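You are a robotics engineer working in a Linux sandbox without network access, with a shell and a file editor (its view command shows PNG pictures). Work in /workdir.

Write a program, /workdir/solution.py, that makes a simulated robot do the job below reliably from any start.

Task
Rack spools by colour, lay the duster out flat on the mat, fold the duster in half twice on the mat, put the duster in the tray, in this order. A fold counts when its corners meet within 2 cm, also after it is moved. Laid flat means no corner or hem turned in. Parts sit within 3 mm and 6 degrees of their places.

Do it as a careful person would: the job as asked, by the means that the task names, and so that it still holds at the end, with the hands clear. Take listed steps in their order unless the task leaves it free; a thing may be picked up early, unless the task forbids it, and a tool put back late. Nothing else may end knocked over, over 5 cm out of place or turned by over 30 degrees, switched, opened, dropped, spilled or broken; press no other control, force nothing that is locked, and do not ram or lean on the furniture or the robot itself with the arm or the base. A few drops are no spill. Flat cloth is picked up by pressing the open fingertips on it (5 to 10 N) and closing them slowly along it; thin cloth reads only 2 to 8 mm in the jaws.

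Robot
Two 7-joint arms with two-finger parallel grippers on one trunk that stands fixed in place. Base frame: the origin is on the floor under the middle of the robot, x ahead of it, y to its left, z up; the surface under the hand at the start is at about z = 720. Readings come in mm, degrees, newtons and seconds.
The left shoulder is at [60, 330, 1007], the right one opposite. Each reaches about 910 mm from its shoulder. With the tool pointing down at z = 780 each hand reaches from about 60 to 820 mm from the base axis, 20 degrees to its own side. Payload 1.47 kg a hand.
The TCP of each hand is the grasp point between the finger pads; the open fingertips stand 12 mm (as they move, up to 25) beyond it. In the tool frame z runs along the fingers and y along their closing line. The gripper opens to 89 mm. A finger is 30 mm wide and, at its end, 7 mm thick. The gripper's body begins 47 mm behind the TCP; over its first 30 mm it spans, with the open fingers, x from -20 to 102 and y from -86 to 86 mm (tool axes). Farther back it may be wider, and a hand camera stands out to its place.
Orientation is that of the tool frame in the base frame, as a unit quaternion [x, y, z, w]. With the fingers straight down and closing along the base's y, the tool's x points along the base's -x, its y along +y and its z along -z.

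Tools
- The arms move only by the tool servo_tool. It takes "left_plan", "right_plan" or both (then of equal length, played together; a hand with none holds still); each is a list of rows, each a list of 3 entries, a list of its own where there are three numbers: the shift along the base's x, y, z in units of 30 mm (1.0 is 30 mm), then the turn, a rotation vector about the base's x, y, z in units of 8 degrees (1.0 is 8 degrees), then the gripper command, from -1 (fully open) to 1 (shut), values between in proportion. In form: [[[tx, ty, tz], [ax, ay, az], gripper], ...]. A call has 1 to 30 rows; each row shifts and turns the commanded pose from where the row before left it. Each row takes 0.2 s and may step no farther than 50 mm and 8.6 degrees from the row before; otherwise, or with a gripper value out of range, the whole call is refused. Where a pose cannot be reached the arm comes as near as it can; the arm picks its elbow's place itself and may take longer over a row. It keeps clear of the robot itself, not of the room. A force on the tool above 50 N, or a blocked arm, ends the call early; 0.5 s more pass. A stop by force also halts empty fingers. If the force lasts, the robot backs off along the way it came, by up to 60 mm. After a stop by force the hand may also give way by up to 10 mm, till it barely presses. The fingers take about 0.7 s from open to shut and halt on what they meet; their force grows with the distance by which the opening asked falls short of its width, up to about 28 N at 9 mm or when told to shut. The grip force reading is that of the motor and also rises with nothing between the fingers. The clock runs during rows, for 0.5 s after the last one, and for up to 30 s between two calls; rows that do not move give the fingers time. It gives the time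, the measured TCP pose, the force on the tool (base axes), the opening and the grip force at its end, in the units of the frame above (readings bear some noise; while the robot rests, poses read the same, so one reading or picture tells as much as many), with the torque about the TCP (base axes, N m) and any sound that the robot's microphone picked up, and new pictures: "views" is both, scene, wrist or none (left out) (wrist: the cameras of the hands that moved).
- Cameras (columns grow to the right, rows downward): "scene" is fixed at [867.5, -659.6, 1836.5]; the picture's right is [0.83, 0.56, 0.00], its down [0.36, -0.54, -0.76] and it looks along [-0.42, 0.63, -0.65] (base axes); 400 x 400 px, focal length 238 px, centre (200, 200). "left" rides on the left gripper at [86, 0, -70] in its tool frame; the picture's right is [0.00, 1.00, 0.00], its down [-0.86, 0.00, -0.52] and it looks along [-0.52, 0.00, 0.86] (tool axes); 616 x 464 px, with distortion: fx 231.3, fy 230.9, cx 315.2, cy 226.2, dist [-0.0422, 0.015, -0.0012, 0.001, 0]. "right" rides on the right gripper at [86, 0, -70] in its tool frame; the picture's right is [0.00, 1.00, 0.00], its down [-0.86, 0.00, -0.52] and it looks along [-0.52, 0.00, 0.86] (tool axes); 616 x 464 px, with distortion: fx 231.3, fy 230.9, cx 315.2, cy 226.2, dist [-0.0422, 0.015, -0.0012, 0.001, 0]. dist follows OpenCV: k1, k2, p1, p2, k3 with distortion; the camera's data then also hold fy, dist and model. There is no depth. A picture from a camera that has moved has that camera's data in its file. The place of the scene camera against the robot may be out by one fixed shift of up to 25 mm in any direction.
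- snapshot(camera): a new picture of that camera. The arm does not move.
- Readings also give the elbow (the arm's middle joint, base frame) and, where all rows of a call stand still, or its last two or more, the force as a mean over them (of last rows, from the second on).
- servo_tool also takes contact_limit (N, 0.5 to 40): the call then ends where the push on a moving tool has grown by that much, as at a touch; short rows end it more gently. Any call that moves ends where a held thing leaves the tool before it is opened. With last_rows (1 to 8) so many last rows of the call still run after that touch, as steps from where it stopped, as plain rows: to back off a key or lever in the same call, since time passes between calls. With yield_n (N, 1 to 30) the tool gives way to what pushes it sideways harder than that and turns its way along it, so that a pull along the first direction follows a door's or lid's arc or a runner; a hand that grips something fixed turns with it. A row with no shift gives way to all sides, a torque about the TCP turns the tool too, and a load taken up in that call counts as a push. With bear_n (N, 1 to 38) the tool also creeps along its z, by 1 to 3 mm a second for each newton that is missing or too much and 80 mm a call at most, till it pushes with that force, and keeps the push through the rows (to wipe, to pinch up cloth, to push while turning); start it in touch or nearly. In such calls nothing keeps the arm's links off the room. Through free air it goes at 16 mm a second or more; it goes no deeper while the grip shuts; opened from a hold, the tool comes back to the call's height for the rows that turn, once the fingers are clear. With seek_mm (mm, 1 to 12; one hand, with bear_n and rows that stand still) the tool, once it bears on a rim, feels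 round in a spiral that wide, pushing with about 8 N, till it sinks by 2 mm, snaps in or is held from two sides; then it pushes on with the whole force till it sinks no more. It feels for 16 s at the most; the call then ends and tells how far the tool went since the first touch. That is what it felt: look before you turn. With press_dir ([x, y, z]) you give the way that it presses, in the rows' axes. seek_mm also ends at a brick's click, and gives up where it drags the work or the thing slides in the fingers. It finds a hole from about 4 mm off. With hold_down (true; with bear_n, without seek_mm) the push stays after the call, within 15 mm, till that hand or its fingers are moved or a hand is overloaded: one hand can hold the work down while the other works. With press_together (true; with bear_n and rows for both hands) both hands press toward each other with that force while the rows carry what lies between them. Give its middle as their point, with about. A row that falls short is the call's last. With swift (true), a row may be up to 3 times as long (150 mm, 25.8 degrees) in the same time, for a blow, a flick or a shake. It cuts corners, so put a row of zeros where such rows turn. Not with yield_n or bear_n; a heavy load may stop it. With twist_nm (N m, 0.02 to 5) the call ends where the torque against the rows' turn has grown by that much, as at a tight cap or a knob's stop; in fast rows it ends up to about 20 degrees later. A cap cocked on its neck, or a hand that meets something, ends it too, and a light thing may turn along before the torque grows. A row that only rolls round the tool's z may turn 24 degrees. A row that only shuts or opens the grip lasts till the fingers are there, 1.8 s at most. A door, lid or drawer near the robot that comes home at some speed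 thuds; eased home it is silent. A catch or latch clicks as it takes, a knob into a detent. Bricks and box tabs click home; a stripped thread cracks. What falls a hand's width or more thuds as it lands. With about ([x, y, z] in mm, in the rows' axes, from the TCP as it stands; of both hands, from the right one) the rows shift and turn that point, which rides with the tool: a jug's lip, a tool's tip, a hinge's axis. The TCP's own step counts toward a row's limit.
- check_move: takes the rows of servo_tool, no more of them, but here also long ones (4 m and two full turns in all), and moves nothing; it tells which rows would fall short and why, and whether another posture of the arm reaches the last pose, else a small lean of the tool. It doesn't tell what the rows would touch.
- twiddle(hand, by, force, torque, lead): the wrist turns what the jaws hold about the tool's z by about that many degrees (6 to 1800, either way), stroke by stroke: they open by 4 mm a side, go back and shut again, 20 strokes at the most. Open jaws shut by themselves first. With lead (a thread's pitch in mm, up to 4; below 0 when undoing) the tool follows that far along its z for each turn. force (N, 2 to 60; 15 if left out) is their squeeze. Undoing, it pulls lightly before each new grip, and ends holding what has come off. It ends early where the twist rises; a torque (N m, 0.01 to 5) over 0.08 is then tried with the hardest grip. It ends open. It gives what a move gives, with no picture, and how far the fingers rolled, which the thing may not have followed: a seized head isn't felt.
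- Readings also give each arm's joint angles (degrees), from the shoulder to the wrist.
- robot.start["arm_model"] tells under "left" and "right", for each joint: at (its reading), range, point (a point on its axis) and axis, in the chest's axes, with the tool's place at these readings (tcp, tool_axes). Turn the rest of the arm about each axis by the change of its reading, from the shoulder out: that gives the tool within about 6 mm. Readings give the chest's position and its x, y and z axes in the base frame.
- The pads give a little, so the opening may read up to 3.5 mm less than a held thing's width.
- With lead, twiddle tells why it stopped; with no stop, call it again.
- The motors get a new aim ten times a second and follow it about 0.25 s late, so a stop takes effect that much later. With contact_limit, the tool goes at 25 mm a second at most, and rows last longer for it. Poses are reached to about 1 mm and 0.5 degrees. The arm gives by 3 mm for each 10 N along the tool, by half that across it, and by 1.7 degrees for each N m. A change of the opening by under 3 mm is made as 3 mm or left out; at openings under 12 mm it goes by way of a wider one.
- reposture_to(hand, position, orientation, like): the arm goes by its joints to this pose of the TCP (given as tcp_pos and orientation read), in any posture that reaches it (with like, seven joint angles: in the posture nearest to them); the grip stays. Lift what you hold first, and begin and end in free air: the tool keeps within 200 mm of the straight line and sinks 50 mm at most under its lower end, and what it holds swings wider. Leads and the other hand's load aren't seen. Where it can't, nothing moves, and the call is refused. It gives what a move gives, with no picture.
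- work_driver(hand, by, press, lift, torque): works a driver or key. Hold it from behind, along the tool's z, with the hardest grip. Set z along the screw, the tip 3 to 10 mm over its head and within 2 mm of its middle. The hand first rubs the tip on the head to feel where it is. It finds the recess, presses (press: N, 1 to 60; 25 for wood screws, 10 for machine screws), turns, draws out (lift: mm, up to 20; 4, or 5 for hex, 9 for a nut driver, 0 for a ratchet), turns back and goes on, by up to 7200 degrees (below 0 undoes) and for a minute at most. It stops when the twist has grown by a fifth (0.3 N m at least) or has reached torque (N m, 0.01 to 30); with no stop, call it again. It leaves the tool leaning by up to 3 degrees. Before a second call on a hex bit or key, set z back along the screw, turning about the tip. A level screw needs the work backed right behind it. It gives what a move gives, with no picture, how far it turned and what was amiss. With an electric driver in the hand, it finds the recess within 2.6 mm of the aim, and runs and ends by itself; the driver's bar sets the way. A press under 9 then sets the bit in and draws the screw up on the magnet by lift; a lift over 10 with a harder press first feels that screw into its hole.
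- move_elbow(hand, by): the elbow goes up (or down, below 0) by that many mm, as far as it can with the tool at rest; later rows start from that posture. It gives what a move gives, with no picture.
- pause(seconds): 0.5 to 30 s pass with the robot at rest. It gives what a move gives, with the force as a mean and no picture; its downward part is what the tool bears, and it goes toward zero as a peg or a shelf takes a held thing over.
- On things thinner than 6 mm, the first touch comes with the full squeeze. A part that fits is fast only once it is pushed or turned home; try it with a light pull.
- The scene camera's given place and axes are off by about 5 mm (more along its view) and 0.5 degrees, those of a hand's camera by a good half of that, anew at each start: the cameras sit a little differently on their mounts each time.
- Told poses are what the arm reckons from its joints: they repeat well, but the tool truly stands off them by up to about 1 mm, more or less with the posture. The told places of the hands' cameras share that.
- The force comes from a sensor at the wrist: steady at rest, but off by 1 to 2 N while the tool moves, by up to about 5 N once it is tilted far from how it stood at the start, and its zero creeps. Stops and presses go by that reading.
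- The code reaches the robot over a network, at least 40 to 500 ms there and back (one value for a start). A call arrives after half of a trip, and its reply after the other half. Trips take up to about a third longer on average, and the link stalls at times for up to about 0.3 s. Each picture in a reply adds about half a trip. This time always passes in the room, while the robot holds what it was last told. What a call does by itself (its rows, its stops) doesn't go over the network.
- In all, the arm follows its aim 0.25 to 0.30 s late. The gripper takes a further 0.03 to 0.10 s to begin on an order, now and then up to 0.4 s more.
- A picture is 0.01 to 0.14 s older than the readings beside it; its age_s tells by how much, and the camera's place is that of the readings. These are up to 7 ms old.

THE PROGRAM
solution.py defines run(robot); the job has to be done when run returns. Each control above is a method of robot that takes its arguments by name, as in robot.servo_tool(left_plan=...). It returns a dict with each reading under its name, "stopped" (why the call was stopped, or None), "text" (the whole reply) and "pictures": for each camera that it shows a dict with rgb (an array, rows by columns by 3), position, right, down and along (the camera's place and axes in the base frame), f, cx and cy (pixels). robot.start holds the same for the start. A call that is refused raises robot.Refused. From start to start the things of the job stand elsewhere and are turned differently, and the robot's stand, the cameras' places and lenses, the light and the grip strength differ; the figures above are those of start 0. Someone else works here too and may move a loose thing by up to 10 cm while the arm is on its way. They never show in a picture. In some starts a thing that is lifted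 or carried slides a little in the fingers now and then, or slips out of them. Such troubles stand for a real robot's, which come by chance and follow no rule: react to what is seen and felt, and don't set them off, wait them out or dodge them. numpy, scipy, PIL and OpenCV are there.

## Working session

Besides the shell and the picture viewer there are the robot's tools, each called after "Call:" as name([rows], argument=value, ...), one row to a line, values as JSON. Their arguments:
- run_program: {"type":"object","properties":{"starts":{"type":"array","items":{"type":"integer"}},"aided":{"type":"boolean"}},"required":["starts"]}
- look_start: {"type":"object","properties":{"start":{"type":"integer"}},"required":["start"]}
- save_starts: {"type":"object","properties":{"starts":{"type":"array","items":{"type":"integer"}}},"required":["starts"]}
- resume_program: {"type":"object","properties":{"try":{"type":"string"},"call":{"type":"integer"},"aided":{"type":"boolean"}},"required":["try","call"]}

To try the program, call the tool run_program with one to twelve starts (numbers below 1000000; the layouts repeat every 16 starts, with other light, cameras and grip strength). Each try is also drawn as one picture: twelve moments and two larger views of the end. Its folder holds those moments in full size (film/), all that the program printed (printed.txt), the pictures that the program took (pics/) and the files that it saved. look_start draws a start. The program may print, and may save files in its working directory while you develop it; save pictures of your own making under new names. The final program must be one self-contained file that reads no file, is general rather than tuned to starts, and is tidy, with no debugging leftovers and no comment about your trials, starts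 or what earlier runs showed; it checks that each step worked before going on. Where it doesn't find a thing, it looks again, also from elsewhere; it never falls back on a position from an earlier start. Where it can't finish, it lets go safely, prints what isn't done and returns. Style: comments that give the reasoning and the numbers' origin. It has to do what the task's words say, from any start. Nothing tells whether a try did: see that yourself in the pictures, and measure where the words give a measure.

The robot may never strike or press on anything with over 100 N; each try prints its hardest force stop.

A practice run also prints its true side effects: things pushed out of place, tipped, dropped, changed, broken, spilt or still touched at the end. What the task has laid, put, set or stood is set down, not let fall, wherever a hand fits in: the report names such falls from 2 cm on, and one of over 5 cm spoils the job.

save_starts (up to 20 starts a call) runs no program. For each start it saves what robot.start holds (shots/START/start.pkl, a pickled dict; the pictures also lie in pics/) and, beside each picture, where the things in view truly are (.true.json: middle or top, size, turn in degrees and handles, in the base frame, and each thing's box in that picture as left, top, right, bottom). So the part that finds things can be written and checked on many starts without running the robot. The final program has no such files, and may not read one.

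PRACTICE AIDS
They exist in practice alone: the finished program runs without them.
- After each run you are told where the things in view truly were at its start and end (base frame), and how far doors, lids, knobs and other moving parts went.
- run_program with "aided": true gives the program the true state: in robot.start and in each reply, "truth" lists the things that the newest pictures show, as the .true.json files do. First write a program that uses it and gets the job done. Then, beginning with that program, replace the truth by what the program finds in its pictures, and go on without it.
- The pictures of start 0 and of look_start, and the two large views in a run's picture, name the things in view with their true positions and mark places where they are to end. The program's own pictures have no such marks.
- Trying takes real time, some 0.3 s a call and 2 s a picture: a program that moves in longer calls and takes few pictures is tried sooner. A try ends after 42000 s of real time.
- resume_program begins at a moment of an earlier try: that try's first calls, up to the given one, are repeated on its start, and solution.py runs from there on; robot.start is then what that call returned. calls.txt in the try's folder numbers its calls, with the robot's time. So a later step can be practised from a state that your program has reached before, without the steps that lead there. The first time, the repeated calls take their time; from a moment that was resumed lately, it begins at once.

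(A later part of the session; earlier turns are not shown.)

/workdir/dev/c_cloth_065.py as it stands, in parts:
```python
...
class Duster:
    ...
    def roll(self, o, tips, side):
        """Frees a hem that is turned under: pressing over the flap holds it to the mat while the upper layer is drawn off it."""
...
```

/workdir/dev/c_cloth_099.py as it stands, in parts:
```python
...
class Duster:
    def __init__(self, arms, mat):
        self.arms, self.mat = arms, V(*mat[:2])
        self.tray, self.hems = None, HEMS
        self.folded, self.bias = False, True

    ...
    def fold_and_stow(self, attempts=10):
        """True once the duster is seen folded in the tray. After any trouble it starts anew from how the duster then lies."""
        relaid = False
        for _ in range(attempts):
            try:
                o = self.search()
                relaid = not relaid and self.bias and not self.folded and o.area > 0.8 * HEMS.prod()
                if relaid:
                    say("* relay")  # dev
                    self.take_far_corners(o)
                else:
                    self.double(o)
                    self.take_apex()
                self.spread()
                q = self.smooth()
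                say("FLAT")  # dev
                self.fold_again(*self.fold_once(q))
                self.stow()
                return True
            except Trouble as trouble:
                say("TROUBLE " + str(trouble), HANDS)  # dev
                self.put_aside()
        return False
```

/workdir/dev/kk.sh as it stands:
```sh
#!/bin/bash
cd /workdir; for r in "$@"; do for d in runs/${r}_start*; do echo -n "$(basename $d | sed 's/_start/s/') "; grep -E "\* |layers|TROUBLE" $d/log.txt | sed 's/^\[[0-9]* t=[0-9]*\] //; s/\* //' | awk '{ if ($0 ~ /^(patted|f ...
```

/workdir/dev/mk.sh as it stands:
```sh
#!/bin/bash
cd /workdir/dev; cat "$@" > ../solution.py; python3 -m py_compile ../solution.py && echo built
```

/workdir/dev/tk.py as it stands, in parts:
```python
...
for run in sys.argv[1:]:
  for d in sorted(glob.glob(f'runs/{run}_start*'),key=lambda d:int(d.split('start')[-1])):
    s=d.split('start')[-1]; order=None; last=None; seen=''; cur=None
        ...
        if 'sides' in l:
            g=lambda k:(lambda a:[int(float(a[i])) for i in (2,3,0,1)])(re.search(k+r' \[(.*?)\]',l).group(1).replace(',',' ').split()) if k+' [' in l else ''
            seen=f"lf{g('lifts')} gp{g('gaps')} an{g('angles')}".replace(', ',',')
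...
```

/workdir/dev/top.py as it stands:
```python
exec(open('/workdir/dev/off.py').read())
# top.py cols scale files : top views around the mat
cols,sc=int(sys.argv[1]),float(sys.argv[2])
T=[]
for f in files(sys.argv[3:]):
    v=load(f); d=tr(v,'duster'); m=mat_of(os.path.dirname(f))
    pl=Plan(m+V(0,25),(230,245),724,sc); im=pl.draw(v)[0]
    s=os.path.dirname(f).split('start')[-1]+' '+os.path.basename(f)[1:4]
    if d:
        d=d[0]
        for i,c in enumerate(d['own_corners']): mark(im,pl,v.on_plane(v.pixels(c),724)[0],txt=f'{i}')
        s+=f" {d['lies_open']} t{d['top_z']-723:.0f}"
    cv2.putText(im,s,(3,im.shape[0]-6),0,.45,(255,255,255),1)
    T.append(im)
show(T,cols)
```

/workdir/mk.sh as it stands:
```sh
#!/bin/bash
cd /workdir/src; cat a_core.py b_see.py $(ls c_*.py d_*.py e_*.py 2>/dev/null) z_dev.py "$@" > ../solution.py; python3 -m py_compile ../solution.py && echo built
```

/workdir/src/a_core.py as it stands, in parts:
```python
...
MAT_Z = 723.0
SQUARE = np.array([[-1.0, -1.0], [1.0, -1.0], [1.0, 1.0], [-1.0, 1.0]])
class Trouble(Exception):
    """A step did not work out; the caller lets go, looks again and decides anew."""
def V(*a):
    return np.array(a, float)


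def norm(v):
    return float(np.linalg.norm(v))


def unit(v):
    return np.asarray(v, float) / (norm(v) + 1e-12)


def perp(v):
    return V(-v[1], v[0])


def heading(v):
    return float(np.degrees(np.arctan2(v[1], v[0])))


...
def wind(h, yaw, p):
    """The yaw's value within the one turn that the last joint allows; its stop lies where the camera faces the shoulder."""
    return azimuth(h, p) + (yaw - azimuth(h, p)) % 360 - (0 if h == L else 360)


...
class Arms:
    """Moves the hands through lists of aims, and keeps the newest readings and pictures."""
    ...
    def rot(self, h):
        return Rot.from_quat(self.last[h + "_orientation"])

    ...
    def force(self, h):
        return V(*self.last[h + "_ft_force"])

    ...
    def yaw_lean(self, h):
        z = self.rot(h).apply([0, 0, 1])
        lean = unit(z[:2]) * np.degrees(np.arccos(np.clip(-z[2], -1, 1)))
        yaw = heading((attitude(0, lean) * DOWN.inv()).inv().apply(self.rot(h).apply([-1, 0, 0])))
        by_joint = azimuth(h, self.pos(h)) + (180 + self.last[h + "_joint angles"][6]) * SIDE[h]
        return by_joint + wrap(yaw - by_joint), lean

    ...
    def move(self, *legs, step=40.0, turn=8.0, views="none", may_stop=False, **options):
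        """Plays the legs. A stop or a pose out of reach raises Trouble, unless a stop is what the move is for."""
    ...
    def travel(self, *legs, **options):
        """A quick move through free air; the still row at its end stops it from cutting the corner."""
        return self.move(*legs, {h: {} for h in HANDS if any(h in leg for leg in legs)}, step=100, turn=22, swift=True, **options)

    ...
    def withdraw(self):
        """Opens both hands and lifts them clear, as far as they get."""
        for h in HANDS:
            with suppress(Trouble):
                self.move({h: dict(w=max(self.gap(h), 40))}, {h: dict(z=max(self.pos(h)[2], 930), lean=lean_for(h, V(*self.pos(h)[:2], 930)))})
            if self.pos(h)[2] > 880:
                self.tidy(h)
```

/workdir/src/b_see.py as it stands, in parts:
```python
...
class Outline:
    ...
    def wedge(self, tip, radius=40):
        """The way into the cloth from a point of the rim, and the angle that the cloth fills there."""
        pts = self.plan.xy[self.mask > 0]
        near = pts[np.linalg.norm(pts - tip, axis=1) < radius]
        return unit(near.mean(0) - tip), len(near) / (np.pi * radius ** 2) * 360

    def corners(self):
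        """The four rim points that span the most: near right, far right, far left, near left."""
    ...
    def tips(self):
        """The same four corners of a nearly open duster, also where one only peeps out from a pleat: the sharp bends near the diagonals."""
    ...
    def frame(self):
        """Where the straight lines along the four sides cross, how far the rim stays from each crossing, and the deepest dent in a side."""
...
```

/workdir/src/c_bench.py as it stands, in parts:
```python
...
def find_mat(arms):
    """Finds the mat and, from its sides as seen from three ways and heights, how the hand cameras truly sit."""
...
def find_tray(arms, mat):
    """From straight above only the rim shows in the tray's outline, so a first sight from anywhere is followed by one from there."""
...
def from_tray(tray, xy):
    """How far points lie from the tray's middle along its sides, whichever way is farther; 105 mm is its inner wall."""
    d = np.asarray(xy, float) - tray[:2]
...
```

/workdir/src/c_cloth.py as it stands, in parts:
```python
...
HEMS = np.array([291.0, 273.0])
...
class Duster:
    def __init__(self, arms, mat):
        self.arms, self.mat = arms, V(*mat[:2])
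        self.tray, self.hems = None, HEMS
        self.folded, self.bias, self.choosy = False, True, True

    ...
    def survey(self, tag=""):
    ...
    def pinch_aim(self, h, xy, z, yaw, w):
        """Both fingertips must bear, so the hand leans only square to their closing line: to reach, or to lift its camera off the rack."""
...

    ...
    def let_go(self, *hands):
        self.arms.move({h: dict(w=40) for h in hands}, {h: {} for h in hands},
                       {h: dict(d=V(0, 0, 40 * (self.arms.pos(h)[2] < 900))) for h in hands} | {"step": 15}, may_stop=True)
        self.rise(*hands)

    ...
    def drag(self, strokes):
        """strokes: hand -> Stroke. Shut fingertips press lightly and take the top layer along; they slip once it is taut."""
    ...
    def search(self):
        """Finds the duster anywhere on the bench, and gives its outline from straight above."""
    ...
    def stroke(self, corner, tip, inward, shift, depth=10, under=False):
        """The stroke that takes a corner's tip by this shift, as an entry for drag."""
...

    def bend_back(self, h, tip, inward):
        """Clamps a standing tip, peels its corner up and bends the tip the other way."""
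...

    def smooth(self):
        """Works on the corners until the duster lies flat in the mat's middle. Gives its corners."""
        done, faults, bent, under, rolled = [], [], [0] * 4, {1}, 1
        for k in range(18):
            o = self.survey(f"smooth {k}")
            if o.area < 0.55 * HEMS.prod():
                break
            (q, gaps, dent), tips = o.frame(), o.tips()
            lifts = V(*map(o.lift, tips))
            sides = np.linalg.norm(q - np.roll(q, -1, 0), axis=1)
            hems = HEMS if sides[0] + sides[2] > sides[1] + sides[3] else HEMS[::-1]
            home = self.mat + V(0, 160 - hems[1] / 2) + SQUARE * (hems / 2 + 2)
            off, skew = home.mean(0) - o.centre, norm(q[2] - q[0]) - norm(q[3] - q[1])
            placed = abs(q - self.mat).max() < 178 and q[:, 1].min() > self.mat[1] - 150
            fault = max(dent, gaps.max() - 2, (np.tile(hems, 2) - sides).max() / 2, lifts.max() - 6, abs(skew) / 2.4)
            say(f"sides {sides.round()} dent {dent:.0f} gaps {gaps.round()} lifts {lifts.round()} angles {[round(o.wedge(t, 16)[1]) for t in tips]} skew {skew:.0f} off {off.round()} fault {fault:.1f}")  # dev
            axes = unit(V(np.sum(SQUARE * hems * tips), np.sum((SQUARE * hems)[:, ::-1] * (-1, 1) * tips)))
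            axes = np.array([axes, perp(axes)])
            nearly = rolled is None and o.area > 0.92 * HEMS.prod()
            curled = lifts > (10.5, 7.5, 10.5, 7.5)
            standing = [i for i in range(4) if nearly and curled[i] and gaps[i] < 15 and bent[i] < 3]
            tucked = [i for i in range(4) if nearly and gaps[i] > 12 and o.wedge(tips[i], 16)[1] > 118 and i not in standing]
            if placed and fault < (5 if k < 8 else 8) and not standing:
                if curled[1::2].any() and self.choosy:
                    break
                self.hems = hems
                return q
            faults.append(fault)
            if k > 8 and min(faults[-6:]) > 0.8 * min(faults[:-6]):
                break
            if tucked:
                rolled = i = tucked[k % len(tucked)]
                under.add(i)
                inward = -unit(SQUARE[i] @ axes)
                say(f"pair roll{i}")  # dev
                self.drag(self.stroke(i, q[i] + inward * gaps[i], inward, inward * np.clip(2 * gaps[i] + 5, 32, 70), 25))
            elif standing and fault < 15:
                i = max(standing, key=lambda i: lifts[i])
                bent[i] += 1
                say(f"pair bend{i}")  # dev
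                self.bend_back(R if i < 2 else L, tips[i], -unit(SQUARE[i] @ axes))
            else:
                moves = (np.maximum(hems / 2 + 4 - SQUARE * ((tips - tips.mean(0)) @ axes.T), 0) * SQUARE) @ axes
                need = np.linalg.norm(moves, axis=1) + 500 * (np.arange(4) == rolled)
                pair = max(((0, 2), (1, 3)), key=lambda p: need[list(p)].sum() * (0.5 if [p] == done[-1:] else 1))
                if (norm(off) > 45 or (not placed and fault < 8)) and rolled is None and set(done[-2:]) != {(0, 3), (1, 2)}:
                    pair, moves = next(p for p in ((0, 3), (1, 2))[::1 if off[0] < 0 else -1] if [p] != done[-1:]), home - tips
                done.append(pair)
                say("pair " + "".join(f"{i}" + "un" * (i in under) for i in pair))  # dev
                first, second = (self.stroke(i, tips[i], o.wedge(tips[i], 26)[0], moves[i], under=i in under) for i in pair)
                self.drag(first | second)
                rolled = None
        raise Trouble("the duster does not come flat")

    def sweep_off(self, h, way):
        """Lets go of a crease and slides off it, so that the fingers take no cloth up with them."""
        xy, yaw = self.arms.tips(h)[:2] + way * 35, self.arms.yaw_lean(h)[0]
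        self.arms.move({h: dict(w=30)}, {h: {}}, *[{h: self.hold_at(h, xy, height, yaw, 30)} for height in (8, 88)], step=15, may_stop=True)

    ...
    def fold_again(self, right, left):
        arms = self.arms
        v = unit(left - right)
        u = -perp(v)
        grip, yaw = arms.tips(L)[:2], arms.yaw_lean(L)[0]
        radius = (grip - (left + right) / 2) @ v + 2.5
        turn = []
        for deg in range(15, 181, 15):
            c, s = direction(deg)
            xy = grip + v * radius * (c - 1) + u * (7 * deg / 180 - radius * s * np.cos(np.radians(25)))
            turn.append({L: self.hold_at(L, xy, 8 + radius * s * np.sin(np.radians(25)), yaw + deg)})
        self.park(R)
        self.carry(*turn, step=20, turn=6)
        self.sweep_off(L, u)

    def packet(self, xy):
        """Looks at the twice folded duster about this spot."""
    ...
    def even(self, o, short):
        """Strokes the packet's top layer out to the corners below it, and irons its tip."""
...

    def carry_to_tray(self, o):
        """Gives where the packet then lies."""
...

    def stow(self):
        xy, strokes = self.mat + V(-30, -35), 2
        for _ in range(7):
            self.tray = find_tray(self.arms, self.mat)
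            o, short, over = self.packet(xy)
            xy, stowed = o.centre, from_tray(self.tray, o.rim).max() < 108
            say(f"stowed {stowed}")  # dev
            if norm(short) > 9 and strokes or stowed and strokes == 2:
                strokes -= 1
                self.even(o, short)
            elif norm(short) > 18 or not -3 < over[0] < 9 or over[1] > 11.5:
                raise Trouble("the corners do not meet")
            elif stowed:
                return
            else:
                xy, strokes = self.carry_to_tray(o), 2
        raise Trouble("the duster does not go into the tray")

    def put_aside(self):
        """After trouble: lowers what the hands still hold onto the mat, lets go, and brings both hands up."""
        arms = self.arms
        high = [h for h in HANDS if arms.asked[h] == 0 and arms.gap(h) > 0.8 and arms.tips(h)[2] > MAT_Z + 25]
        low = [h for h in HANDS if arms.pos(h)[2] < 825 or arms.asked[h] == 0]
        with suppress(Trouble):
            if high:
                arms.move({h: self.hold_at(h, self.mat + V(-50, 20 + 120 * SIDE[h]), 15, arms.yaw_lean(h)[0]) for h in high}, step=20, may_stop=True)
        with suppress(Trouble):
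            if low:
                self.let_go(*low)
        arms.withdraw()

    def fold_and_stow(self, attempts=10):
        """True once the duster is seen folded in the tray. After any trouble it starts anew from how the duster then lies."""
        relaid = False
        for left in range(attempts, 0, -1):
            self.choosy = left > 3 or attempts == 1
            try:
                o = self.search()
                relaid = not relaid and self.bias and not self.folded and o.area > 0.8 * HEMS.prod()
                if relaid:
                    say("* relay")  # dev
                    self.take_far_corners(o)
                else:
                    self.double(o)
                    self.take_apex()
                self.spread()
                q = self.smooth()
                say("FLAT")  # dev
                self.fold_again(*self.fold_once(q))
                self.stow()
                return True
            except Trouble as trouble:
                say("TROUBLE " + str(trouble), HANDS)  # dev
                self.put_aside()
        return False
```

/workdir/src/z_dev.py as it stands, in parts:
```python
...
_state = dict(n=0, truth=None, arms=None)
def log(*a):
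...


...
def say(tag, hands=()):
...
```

View /workdir/dev/v/a.png

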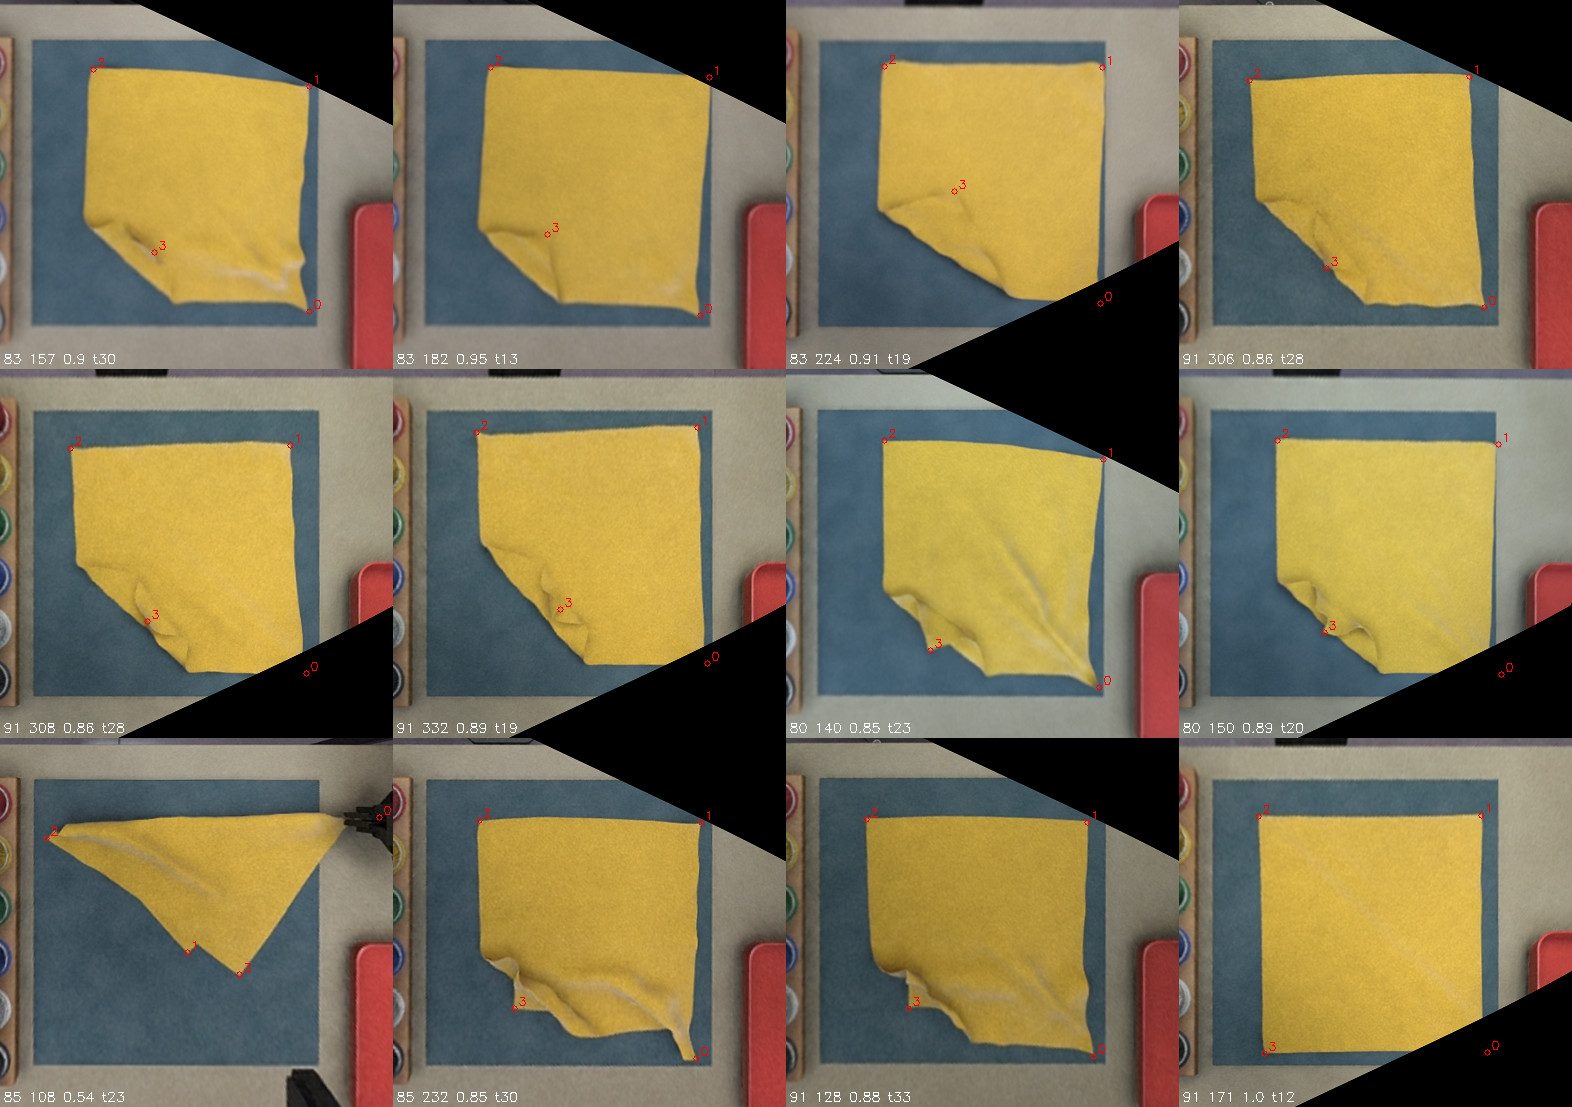

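```bash
cd /workdir && (grep -E "LOOK|sides" runs/119_start83/log.txt | grep -E "^\[(599|624|648|935|960) "; grep -E "LOOK|sides" runs/119_start80/log.txt | grep -E "^\[(166|188|212|269|277) ";  grep -E "LOOK|sides" runs/119_start91/log.txt | grep -E "^\[(349|357|552|560|568|651|675) ") | cut -c1-190 | sed 's/t=[0-9]*//'; python3 dev/top.py 4 1.25 119s83:599r,648r,935r,960r 119s80:166r,212r,269r,277r 119s91:349r,357r,560r,675r
```

```text
[599 ] LOOK smooth 4 area 75.5 open 0.94 top 739 [[356,158,722],[649,152,734],[612,-106,724],[355,-110,724]]
[599 ] sides [278. 264. 294. 267.] dent 11 gaps [3. 8. 6. 6.] lifts [-1.  2.  6. -1.] angles [103, 119, 124, 112] skew 15 off [ -0. -27.] fault 10.9
[624 ] LOOK smooth 7 area 76.6 open 0.97 top 739 [[352,157,723],[645,154,733],[612,-109,724],[354,-114,724]]
[624 ] sides [277. 268. 296. 271.] dent 11 gaps [3. 7. 6. 5.] lifts [ 0.  2.  5. -1.] angles [96, 113, 126, 123] skew 11 off [  3. -25.] fault 11.4
[648 ] LOOK smooth 10 area 78.0 open 0.98 top 739 [[348,155,724],[643,152,733],[608,-109,724],[348,-120,724]]
[648 ] sides [282. 270. 296. 273.] dent 11 gaps [3. 9. 6. 3.] lifts [-1.  8.  5. -1.] angles [105, 116, 117, 128] skew 19 off [  7. -23.] fault 11.3
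[935 ] LOOK smooth 6 area 74.1 open 0.93 top 748 [[372,129,724],[665,129,731],[658,-128,724],[373,-147,724]]
[935 ] sides [264. 270. 285. 274.] dent 15 gaps [3. 6. 1. 1.] lifts [-1.  0.  5.  1.] angles [108, 101, 113, 114] skew 24 off [-10.   2.] fault 14.9
[960 ] LOOK smooth 9 area 78.9 open 1.0 top 739 [[368,131,724],[666,126,731],[673,-141,726],[376,-146,724]]
[960 ] sides [291. 269. 289. 276.] dent 16 gaps [1. 2. 2. 2.] lifts [0. 4. 8. 0.] angles [102, 100, 118, 105] skew -9 off [-17.   4.] fault 15.6
[166 ] LOOK smooth 3 area 76.7 open 0.97 top 737 [[736,201,737],[446,201,724],[457,-72,724],[741,-64,730]]
[166 ] sides [291. 266. 289. 264.] dent 10 gaps [ 1. 11.  1.  3.] lifts [ 0.  6.  9. -4.] angles [105, 107, 112, 120] skew -19 off [  3. -17.] fault 9.6
[188 ] LOOK smooth 6 area 74.3 open 0.94 top 738 [[740,183,738],[458,189,724],[468,-79,724],[749,-76,731]]
[188 ] sides [290. 265. 281. 258.] dent 11 gaps [ 0. 12.  2.  1.] lifts [ 0.  7. 10. -4.] angles [102, 105, 147, 118] skew -25 off [-8. -4.] fault 11.3
[212 ] LOOK smooth 9 area 75.7 open 0.95 top 740 [[757,187,740],[474,187,724],[475,-87,724],[758,-71,731]]
[212 ] sides [291. 266. 283. 264.] dent 13 gaps [ 2. 12.  3.  0.] lifts [ 0.  6. 14. -3.] angles [101, 111, 148, 110] skew 9 off [-19.  -3.] fault 12.9
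[269 ] LOOK smooth 3 area 80.6 open 1.0 top 736 [[760,173,736],[465,170,724],[474,-109,724],[761,-94,724]]
[269 ] sides [296. 274. 293. 272.] dent 6 gaps [ 2. 12.  1.  3.] lifts [ 0.  6.  8. -4.] angles [107, 150, 118, 120] skew -5 off [-18.  15.] fault 10.2
[277 ] LOOK smooth 4 area 77.4 open 0.98 top 748 [[760,173,736],[465,170,724],[474,-109,724],[735,-79,724]]
[277 ] sides [292. 269. 294. 273.] dent 19 gaps [ 2. 34.  1.  2.] lifts [-0.  8.  8. -3.] angles [107, 155, 118, 113] skew 2 off [-13.  10.] fault 32.3
[349 ] LOOK smooth 5 area 80.0 open 1.0 top 745 [[696,190,731],[399,192,724],[404,-84,726],[688,-62,745]]
[349 ] sides [295. 271. 293. 273.] dent 17 gaps [ 1. 18.  1.  4.] lifts [ 1. 11.  5. -1.] angles [99, 126, 106, 114] skew -12 off [ 2. -7.] fault 17.4
[357 ] LOOK smooth 6 area 73.8 open 0.94 top 744 [[696,190,731],[399,192,724],[404,-84,726],[661,-34,744]]
[357 ] sides [270. 236. 311. 298.] dent 20 gaps [22.  6. 13.  4.] lifts [ 1.  7.  5. -1.] angles [102, 125, 106, 109] skew 65 off [ 11. -15.] fault 27.0
[552 ] LOOK smooth 7 area 80.6 open 1.0 top 741 [[700,188,728],[402,184,724],[405,-93,724],[698,-81,741]]
[552 ] sides [294. 273. 294. 274.] dent 2 gaps [0. 9. 2. 1.] lifts [-1. 15.  2. -1.] angles [109, 141, 101, 110] skew 1 off [-3.  2.] fault 9.4
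[560 ] LOOK smooth 8 area 80.8 open 0.99 top 739 [[699,188,728],[402,185,724],[407,-92,724],[697,-78,739]]
[560 ] sides [294. 273. 294. 274.] dent 6 gaps [ 1. 13.  1.  1.] lifts [-1. 12.  2. -1.] angles [109, 139, 101, 114] skew -6 off [-3.  1.] fault 10.6
[568 ] LOOK smooth 9 area 77.3 open 0.96 top 740 [[699,188,728],[402,185,724],[407,-92,724],[676,-58,739]]
[568 ] sides [293. 270. 294. 275.] dent 27 gaps [ 2. 39.  1.  1.] lifts [-1. 10.  2. -1.] angles [111, 138, 101, 107] skew -3 off [ 2. -3.] fault 37.0
[651 ] LOOK smooth 6 area 80.8 open 1.0 top 737 [[698,188,728],[402,154,724],[431,-122,724],[710,-71,737]]
[651 ] sides [293. 273. 295. 275.] dent 11 gaps [ 1. 15.  1.  1.] lifts [-1.  5.  2. -0.] angles [107, 124, 107, 106] skew 3 off [-14.  15.] fault 12.9
[675 ] LOOK smooth 9 area 80.4 open 1.0 top 738 [[691,190,729],[394,161,724],[425,-115,725],[695,-63,738]]
[675 ] sides [294. 272. 296. 276.] dent 15 gaps [ 0. 20.  0.  1.] lifts [ 1.  4.  3. -1.] angles [107, 128, 101, 107] skew -5 off [-6. 10.] fault 17.6
```

View /workdir/dev/v/a.png

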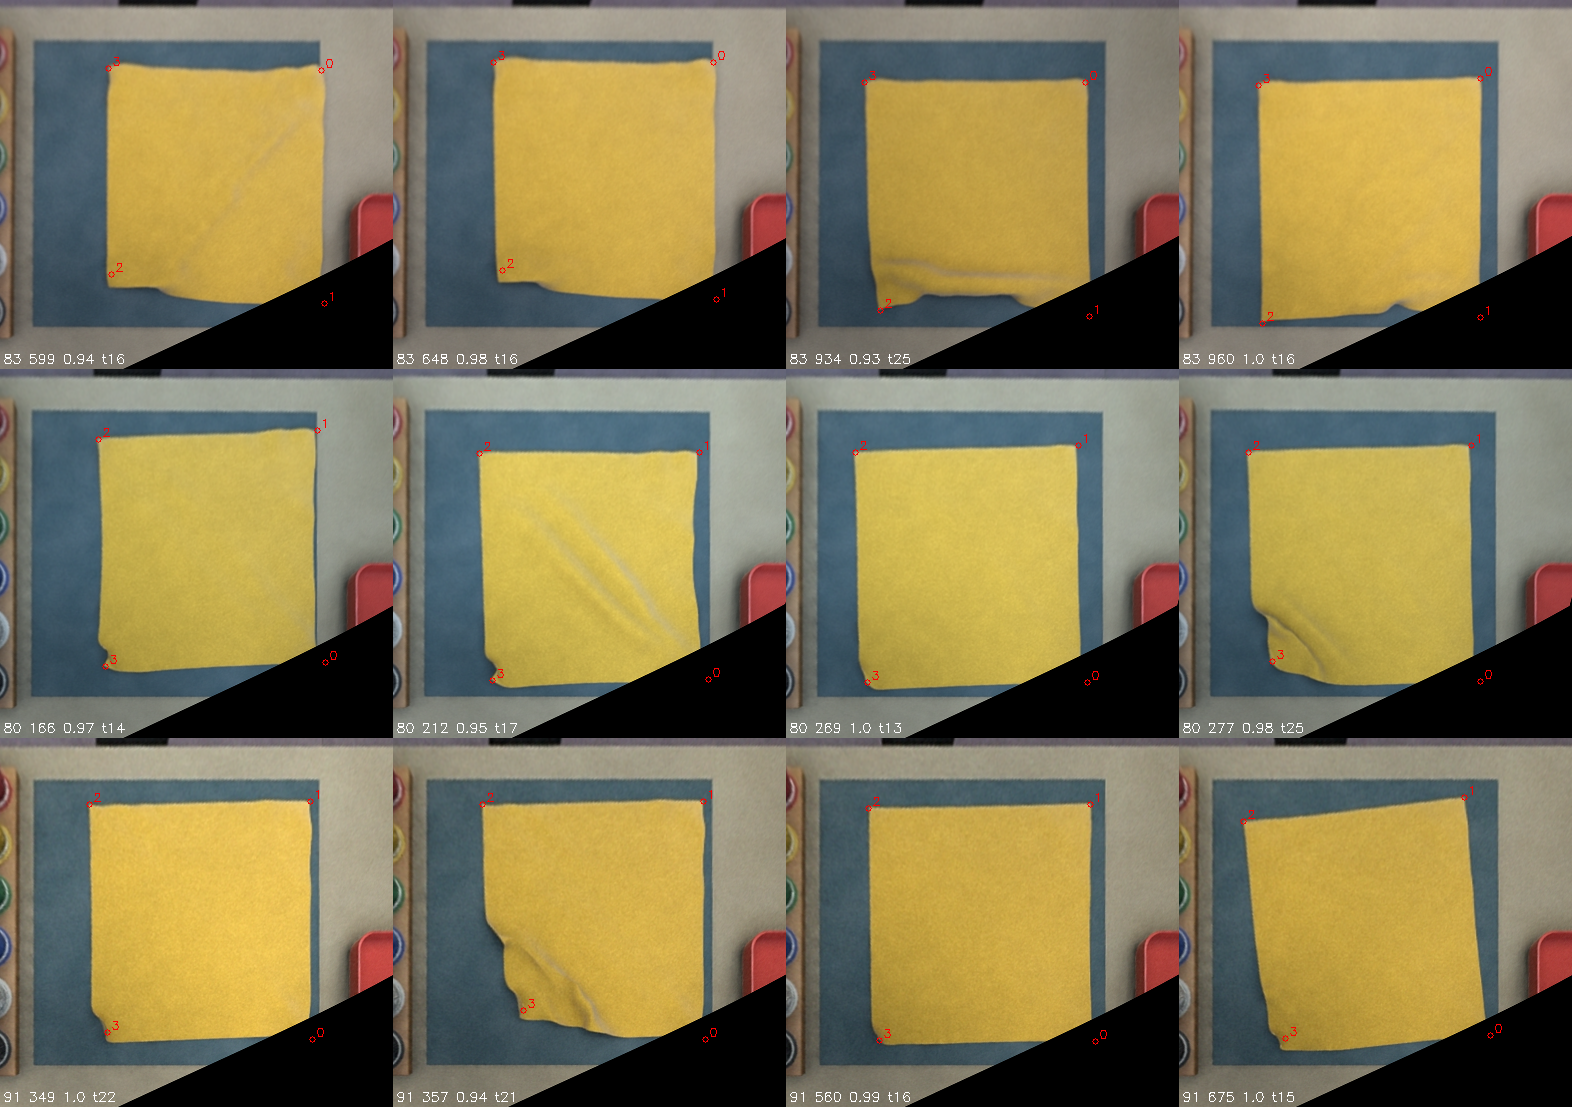

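```bash
cd /workdir && cat > dev/rem.py <<'P'
import sys,re,glob,numpy as np
# rem.py RUNS : effect of bend/roll on that corner (true z, seen gap)
out={}
for run in sys.argv[1:]:
  for d in sorted(glob.glob(f'runs/{run}_start*')):
    H=[]
    for l in open(d+'/log.txt'):
        m=re.match(r'\[(\d+) t=\d+\] LOOK smooth (\d+) .*?open (\S+) top (\d+) (\[\[.*\]\])',l)
        if m:
            c=np.array(eval(m.group(5))); u=c[:,:2]-c[:,:2].mean(0)
            order=[int(np.argmax(u@w)) for w in ((-1,-1),(1,-1),(1,1),(-1,1))]
            H.append(dict(call=m.group(1),k=int(m.group(2)),z=c[order,2]-723,order=order,act=''))
        if '] sides' in l and H:
            g=lambda k:[int(float(a)) for a in re.search(k+r' \[(.*?)\]',l).group(1).replace(',',' ').split()] if k+' [' in l else [0]*4
            H[-1].update(gaps=g('gaps'),lifts=g('lifts'),ang=g('angles'),f=float(l.split('fault')[1]))
        m=re.search(r'\] pair (\S+)',l)
        if m and H: H[-1]['act']=m.group(1)
    for j,(a,b) in enumerate(zip(H,H[1:])):
        m=re.match(r'(bend|roll)(\d)',a['act'])
        if m and b['k']==a['k']+1 and 'gaps' in b:
            i=int(m.group(2))
            if m.group(1)=='roll' and j+2<len(H) and 'gaps' in H[j+2] and H[j+2]['k']==a['k']+2: b=H[j+2]
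            out.setdefault(m.group(1)+str(i)+('s' if a['order'][i]%2==0 else 'f'),[]).append(f"z{a['z'][i]}g{a['gaps'][i]}"+(f"l{a['lifts'][i]}a{a['ang'][i]}" if m.group(1)=='roll' else '')+f">z{b['z'][i]}g{b['gaps'][i]}")
for k in sorted(out): print(k,' '.join(out[k]))
P
python3 dev/rem.py 119 099 09[0-8] 08[0-9]
```

```text
bend0s z17g5>z14g8 z14g8>z20g7 z1g12>z10g15
bend1f z9g3>z8g3 z8g3>z1g12 z18g11>z16g4 z16g4>z18g8 z18g8>z18g8 z15g14>z12g7 z14g8>z12g5 z10g2>z9g3 z9g3>z9g7 z9g7>z11g3 z10g3>z11g3 z11g3>z11g3 z11g3>z11g2 z21g13>z11g3 z11g3>z7g42 z16g7>z18g9 z20g14>z19g10 z19g10>z18g9 z18g9>z18g9 z21g13>z17g6 z17g6>z17g7 z17g7>z17g7 z11g4>z6g2 z15g4>z1g46 z10g2>z10g3 z10g3>z10g3
bend1s z1g4>z1g2 z1g2>z1g2
bend2s z17g0>z15g2 z18g1>z17g3 z11g3>z11g4 z12g1>z7g1 z9g2>z6g1 z10g1>z10g1 z10g1>z10g1 z10g2>z6g3
bend3f z11g4>z8g1 z13g10>z11g3 z11g3>z12g4
roll0s z10g15l13a121>z4g2
roll1f z1g12l6a150>z5g1 z1g62l7a179>z1g16 z9g34l2a124>z1g40 z6g30l2a137>z13g19 z1g44l8a170>z15g18 z15g18l7a131>z17g16 z17g16l8a127>z18g11 z13g14l3a130>z12g37 z12g20l0a128>z15g14 z22g18l11a126>z11g23 z11g23l4a134>z10g10 z16g13l12a139>z16g39 z14g15l5a124>z10g39 z1g26l0a141>z1g23 z1g37l4a171>z1g43 z1g14l2a134>z1g13 z1g14l2a134>z1g2 z11g9l8a132>z11g10 z1g20l2a121>z1g37 z-2g14l-5a132>z1g15 z-2g10l-4a134>z1g21 z1g20l1a122>z1g15 z17g8l15a148>z13g15 z12g14l6a137>z12g29 z1g24l0a169>z1g5
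roll1s z1g42l7a159>z8g12 z1g23l12a120>z1g8 z1g45l6a133>z20g28 z1g18l12a125>z1g5 z1g9l6a144>z1g16
roll2s z1g11l1a120>z1g4
roll3f z1g17l0a133>z1g14 z1g14l1a130>z1g14 z1g15l-1a119>z1g14 z1g14l0a121>z1g15 z17g8l12a134>z17g17 z1g17l-3a128>z1g15
```

```bash
cd /workdir && cat > dev/k0.py <<'P'
import sys,re,glob,numpy as np
# k0.py RUNS : FR at first smoothing round and what the first stroke did
for run in sys.argv[1:]:
  for d in sorted(glob.glob(f'runs/{run}_start*')):
    H=[]
    for l in open(d+'/log.txt'):
        m=re.match(r'\[(\d+) t=\d+\] LOOK smooth (\d+) .*?open (\S+) top (\d+) (\[\[.*\]\])',l)
        if m:
            c=np.array(eval(m.group(5))); u=c[:,:2]-c[:,:2].mean(0)
            order=[int(np.argmax(u@w)) for w in ((-1,-1),(1,-1),(1,1),(-1,1))]
            c=c[order]; ideal=c[0]+c[2]-c[3]
            H.append(dict(call=m.group(1),k=int(m.group(2)),z=c[1,2]-723,d=np.linalg.norm((ideal-c[1])[:2]),act=''))
        if '] sides' in l and H:
            g=lambda k:[int(float(a)) for a in re.search(k+r' \[(.*?)\]',l).group(1).replace(',',' ').split()] if k+' [' in l else [0]*4
            H[-1].update(gaps=g('gaps'),lifts=g('lifts'),ang=g('angles'),f=float(l.split('fault')[1]))
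        m=re.search(r'\] pair (\S+)',l)
        if m and H: H[-1]['act']=m.group(1)
    for a,b in zip(H,H[1:]):
        if a['k']==0 and b['k']==1 and 'ang' in a and 'ang' in b: print(f"{run}s{d.split('start')[-1]}@{a['call']} a{a['ang'][1]} z{a['z']} d{a['d']:.0f}>{b['d']:.0f}",end=' | ')
P
python3 dev/k0.py 119 099
```

```text
119s80@142 a114 z22 d78>83 | 119s80@247 a129 z1 d64>7 | 119s81@129 a180 z14 d61>6 | 119s82@143 a111 z7 d49>11 | 119s83@159 a179 z30 d99>99 | 119s83@315 a131 z1 d71>85 | 119s83@567 a118 z1 d60>79 | 119s83@687 a179 z1 d63>82 | 119s83@886 a124 z1 d71>33 | 119s84@155 a126 z18 d78>4 | 119s85@129 a104 z1 d65>2 | 119s85@234 a116 z1 d74>8 | 119s86@130 a173 z7 d15>60 | 119s86@245 a141 z10 d90>60 | 119s86@426 a132 z15 d93>40 | 119s87@139 a108 z6 d62>0 | 119s88@156 a109 z2 d68>16 | 119s89@129 a138 z19 d87>7 | 119s90@134 a120 z1 d57>4 | 119s91@130 a115 z3 d71>4 | 119s91@205 a119 z11 d57>55 | 119s91@308 a174 z28 d101>106 | 119s91@495 a111 z3 d65>14 | 119s91@602 a155 z9 d101>17 | 119s91@737 a129 z7 d81>18 | 099s64@166 a119 z1 d45>48 | 099s65@71 a95 z5 d35>22 | 099s65@180 a128 z1 d55>13 | 099s66@70 a104 z3 d64>1 | 099s66@198 a137 z14 d81>9 | 099s67@71 a119 z13 d71>2 | 099s67@245 a112 z8 d53>8 | 099s69@77 a181 z20 d39>57 | 099s69@270 a112 z1 d63>5 | 099s70@76 a110 z6 d69>2 | 099s71@75 a128 z14 d79>18 | 099s71@237 a109 z5 d67>73 | 099s73@71 a105 z10 d69>2 | 099s73@213 a135 z9 d68>15 | 099s74@70 a117 z3 d73>7 | 099s75@71 a103 z5 d67>7 | 099s78@70 a114 z9 d74>4 | 099s79@71 a172 z14 d68>9 | 099s79@226 a111 z1 d48>12 | 
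```

```bash
cd /workdir && cat src/r7.py && python3 - <<'P'
s=open('src/c_cloth.py').read()
a=s.index("    def smooth(self):"); b=s.index("    def sweep_off")
s=s[:a]+'''    def smooth(self):
        """Works on the corners until the duster lies flat in the mat's middle. Gives its corners."""
        done, faults, bent, turned, under, rolled = [], [], [0] * 4, [0] * 4, {1}, 1
        for k in range(16):
            o = self.survey(f"smooth {k}")
            if o.area < 0.55 * HEMS.prod():
                break
            (q, gaps, dent), tips = o.frame(), o.tips()
            lifts, angles = V(*map(o.lift, tips)), [o.wedge(tip, 16)[1] for tip in tips]
            sides = np.linalg.norm(q - np.roll(q, -1, 0), axis=1)
            hems = HEMS if sides[0] + sides[2] > sides[1] + sides[3] else HEMS[::-1]
            home = self.mat + V(0, 160 - hems[1] / 2) + SQUARE * (hems / 2 + 2)
            off, skew = home.mean(0) - o.centre, norm(q[2] - q[0]) - norm(q[3] - q[1])
            placed = abs(q - self.mat).max() < 178 and q[:, 1].min() > self.mat[1] - 150
            fault = max(dent, gaps.max() - 2, (np.tile(hems, 2) - sides).max() / 2, lifts.max() - 7, abs(skew) / 2.4)
            say(f"sides {sides.round()} dent {dent:.0f} gaps {gaps.round()} lifts {lifts.round()} angles {np.round(angles)} skew {skew:.0f} off {off.round()} fault {fault:.1f}")  # dev
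            if placed and fault < np.clip(3.5 + 0.5 * k, 5, 8):
                self.hems = hems
                return q
            faults.append(fault)
            if k > 8 and min(faults[-6:]) > 0.8 * min(faults[:-6]):
                break
            axes = unit(V(np.sum(SQUARE * hems * tips), np.sum((SQUARE * hems)[:, ::-1] * (-1, 1) * tips)))
            axes = np.array([axes, perp(axes)])
            nearly = o.area > 0.92 * HEMS.prod()
            standing = [i for i in range(4) if nearly and lifts[i] + gaps[i] / 2 > 12 and lifts[i] > 7 and gaps[i] < 20 and bent[i] < 2]
            blunt = [i for i in range(4) if gaps[i] > 12 and (angles[i] > 150 or angles[i] > 118 and nearly and lifts[i] < 5)]
            if rolled is None and standing and fault < 20:
                i = max(standing, key=lambda i: lifts[i])
                bent[i] += 1
                say(f"pair bend{i}")  # dev
                self.bend_back(R if i < 2 else L, tips[i], -unit(SQUARE[i] @ axes))
            elif rolled is None and blunt:
                rolled = i = blunt[k % len(blunt)]
                inward, on_top = -unit(SQUARE[i] @ axes), (gaps[i] > 25) != turned[i] % 2
                under.add(i)
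                turned[i] += 1
                say(f"pair {'sweep' if on_top else 'roll'}{i}")  # dev
                if on_top:
                    self.drag(self.stroke(i, tips[i], inward, -inward * min(1.6 * gaps[i], 100), min(0.7 * gaps[i], 45)))
                else:
                    self.drag(self.stroke(i, q[i] + inward * gaps[i], inward, inward * np.clip(2 * gaps[i] + 5, 32, 70), 25))
            else:
                moves = (np.maximum(hems / 2 + 4 - SQUARE * ((tips - tips.mean(0)) @ axes.T), 0) * SQUARE) @ axes
                need = np.linalg.norm(moves, axis=1) + 500 * (np.arange(4) == rolled)
                pair = max(((0, 2), (1, 3)), key=lambda p: need[list(p)].sum() * (0.5 if [p] == done[-1:] else 1))
                if (norm(off) > 45 or (not placed and fault < 8)) and rolled is None and set(done[-2:]) != {(0, 3), (1, 2)}:
                    pair, moves = next(p for p in ((0, 3), (1, 2))[::1 if off[0] < 0 else -1] if [p] != done[-1:]), home - tips
                done.append(pair)
                say("pair " + "".join(f"{i}" + "un" * (i in under) for i in pair))  # dev
                first, second = (self.stroke(i, tips[i], o.wedge(tips[i], 26)[0], moves[i], under=i in under) for i in pair)
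                self.drag(first | second)
                rolled = None
        raise Trouble("the duster does not come flat")

'''+s[b:]
s=s.replace("        self.folded, self.bias, self.choosy = False, True, True","        self.folded, self.bias = False, True")
s=s.replace("            self.choosy = left > 3 or attempts == 1\n","").replace("for left in range(attempts, 0, -1):","for _ in range(attempts):")
s=s.replace("""        self.arms.move({h: dict(w=40) for h in hands}, {h: {} for h in hands},""","""        dip = {h: 20 * abs(self.arms.rot(h).as_matrix()[2, 1]) for h in hands}
        self.arms.move({h: dict(w=40, d=V(0, 0, dip[h])) for h in hands} | {"rows": 3}, {h: {} for h in hands},""")
s=s.replace("u * (7 * deg / 180 -","u * (3 * deg / 180 -")
a=s.index("    def stow(self):"); b=s.index("    def put_aside")
s=s[:a]+'''    def feel(self, o):
        """Presses on the packet along its diagonal; gives the fingertips' heights."""
        arms, q = self.arms, o.corners()
        way, heights = unit(q[2] - q[0]), []
        yaw = wind(L, heading(way) + 90, q[0])
        arms.travel({L: self.pinch_aim(L, q[0] + way * 75, MAT_Z + 70, yaw, 0)})
        for inset in (75, 40, 26, 12):
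            arms.move(*[{L: self.pinch_aim(L, q[0] + way * inset, MAT_Z + height, yaw, 0)} for height in (30, 9)], step=15)
            arms.move({L: {}, "rows": 10}, bear_n=6)
            heights.append(arms.tips(L)[2] - MAT_Z + 0.3 * (arms.force(L)[2] - 6))
            arms.move({L: dict(d=V(0, 0, 25))})
        say(f"* feel {heights[0]:.1f} {(V(*heights[1:]) - heights[0]).round(1)} lean {norm(arms.yaw_lean(L)[1]):.0f}")  # dev
        return heights

    def stow(self):
        xy, strokes = self.mat + V(-30, -35), 2
        for _ in range(7):
            self.tray = find_tray(self.arms, self.mat)
            o, short, over = self.packet(xy)
            xy, stowed = o.centre, from_tray(self.tray, o.rim).max() < 108
            say(f"stowed {stowed}")  # dev
            if norm(short) > 9 and strokes and not stowed:
                strokes -= 1
                self.even(o, short)
            elif norm(short) > 18 or not -3 < over[0] < 9 or over[1] > 11.5:
                raise Trouble("the corners do not meet")
            elif stowed:
                self.feel(o)
                self.packet(xy)  # dev
                return
            else:
                self.feel(o)
                xy, strokes = self.carry_to_tray(o), 2
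        raise Trouble("the duster does not go into the tray")

'''+s[b:]
open('src/c_cloth.py','w').write(s)
P
cat > src/r10.py <<'P'


def run(robot):
    arms = Arms(robot)
    _state["arms"] = arms  # dev
    mat = find_mat(arms)
    duster = Duster(arms, mat)
    arms.rack = [V(mat[0] + dx, mat[1] - 230, 790) for dx in (-150, 160)]
    say(f"DUSTER {duster.fold_and_stow(2)}")
    arms.withdraw()
P
./mk.sh r10.py; cat dev/sm.py
```

```text
def run(robot):
    arms = Arms(robot)
    _state["arms"] = arms
    mat = find_mat(arms)
    cloth = Duster(arms, mat)
    arms.rack = [V(mat[0] + dx, mat[1] - 230, 790) for dx in (-150, 160)]
    for k in range(2):
        if cloth.fold_and_stow(1):
            say("DUSTER True")
        if arms.last["t"] > 650:
            break
built
import sys,re,glob
# compact log: sm.py RUN [starts]
r=sys.argv[1]; ds=[f'runs/{r}_start{s}' for s in sys.argv[2:]] or sorted(glob.glob(f'runs/{r}_start*'),key=lambda d:int(d.split('start')[-1]))
for d in ds:
    out=f"== {d.split('start')[-1]}:"
    for l in open(d+'/log.txt'):
        m=re.match(r'\[(\d+) t=\d+\] (.*)',l)
        if not m:
            if l.startswith('   !') and 'changed by as much' not in l: out+=' !'+re.sub(r'\s+',' ',l[4:])[:60].strip()
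            if l.startswith('   ~'): out+=' ~'+' '.join(l.split()[2:6]).replace('right','R').replace('left','L')
            continue
        n,t=m.groups(); op=re.search(r'open ([\d.]+)',t); op=op.group(1).lstrip('0') if op else ''
        if t.startswith('found'): out+=f'\n  @{n} {op}'
        elif t.startswith('tip'): out+=' len'+t.split('length ')[1]
        elif t.startswith('pinch'): out+=' g'+'/'.join(re.findall(r' g([\d.]+)',t))
        elif t.startswith('span'): out+=' '+t.replace(' ','')
        elif t.startswith('triangle'): out+=f' tri@{n}'
        elif t.startswith('advance'): out+=' adv'+t.split()[1]
        elif t.startswith('LOOK'): out+=f' @{n}={op}'
        elif t.startswith('sides'): out+='/f'+str(round(float(t.split('fault ')[1])))
        elif t.startswith('pair'): out+=' p'+(t[5:] if '(' not in t else ''.join(re.findall(r'\d',t)))
        elif t.startswith('layers'): out+=' '+re.sub(r'\s+',' ',t[7:]).replace('. ',' ').replace('.]',']').replace('[ ','[').replace(' over ','')
        elif t.startswith('width'): out+='({}x{})'.format(*re.findall(r'\d+',t)[:2])
        elif t.startswith('roll'): out+=' roll'+t.split()[2]
        elif t.startswith('fold 1'): out+=f' F1@{n}'
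        elif t.startswith('packet'):
            c=eval(t[t.index('[['):]) if '[[' in t else None
            import numpy as np
            out+=f' pk@{n}'+(f'={max(np.linalg.norm(np.subtract(a,b)) for a in c for b in c):.0f}' if c else '')
        elif t.startswith('TROUBLE'): out+=' X('+t[8:].split(' |')[0].replace('the ','')[:32]+')'
        elif t.startswith(('FLAT','DUSTER','SPOOLS','*')): out+=' '+t.split(' |')[0]
    print(out)
```

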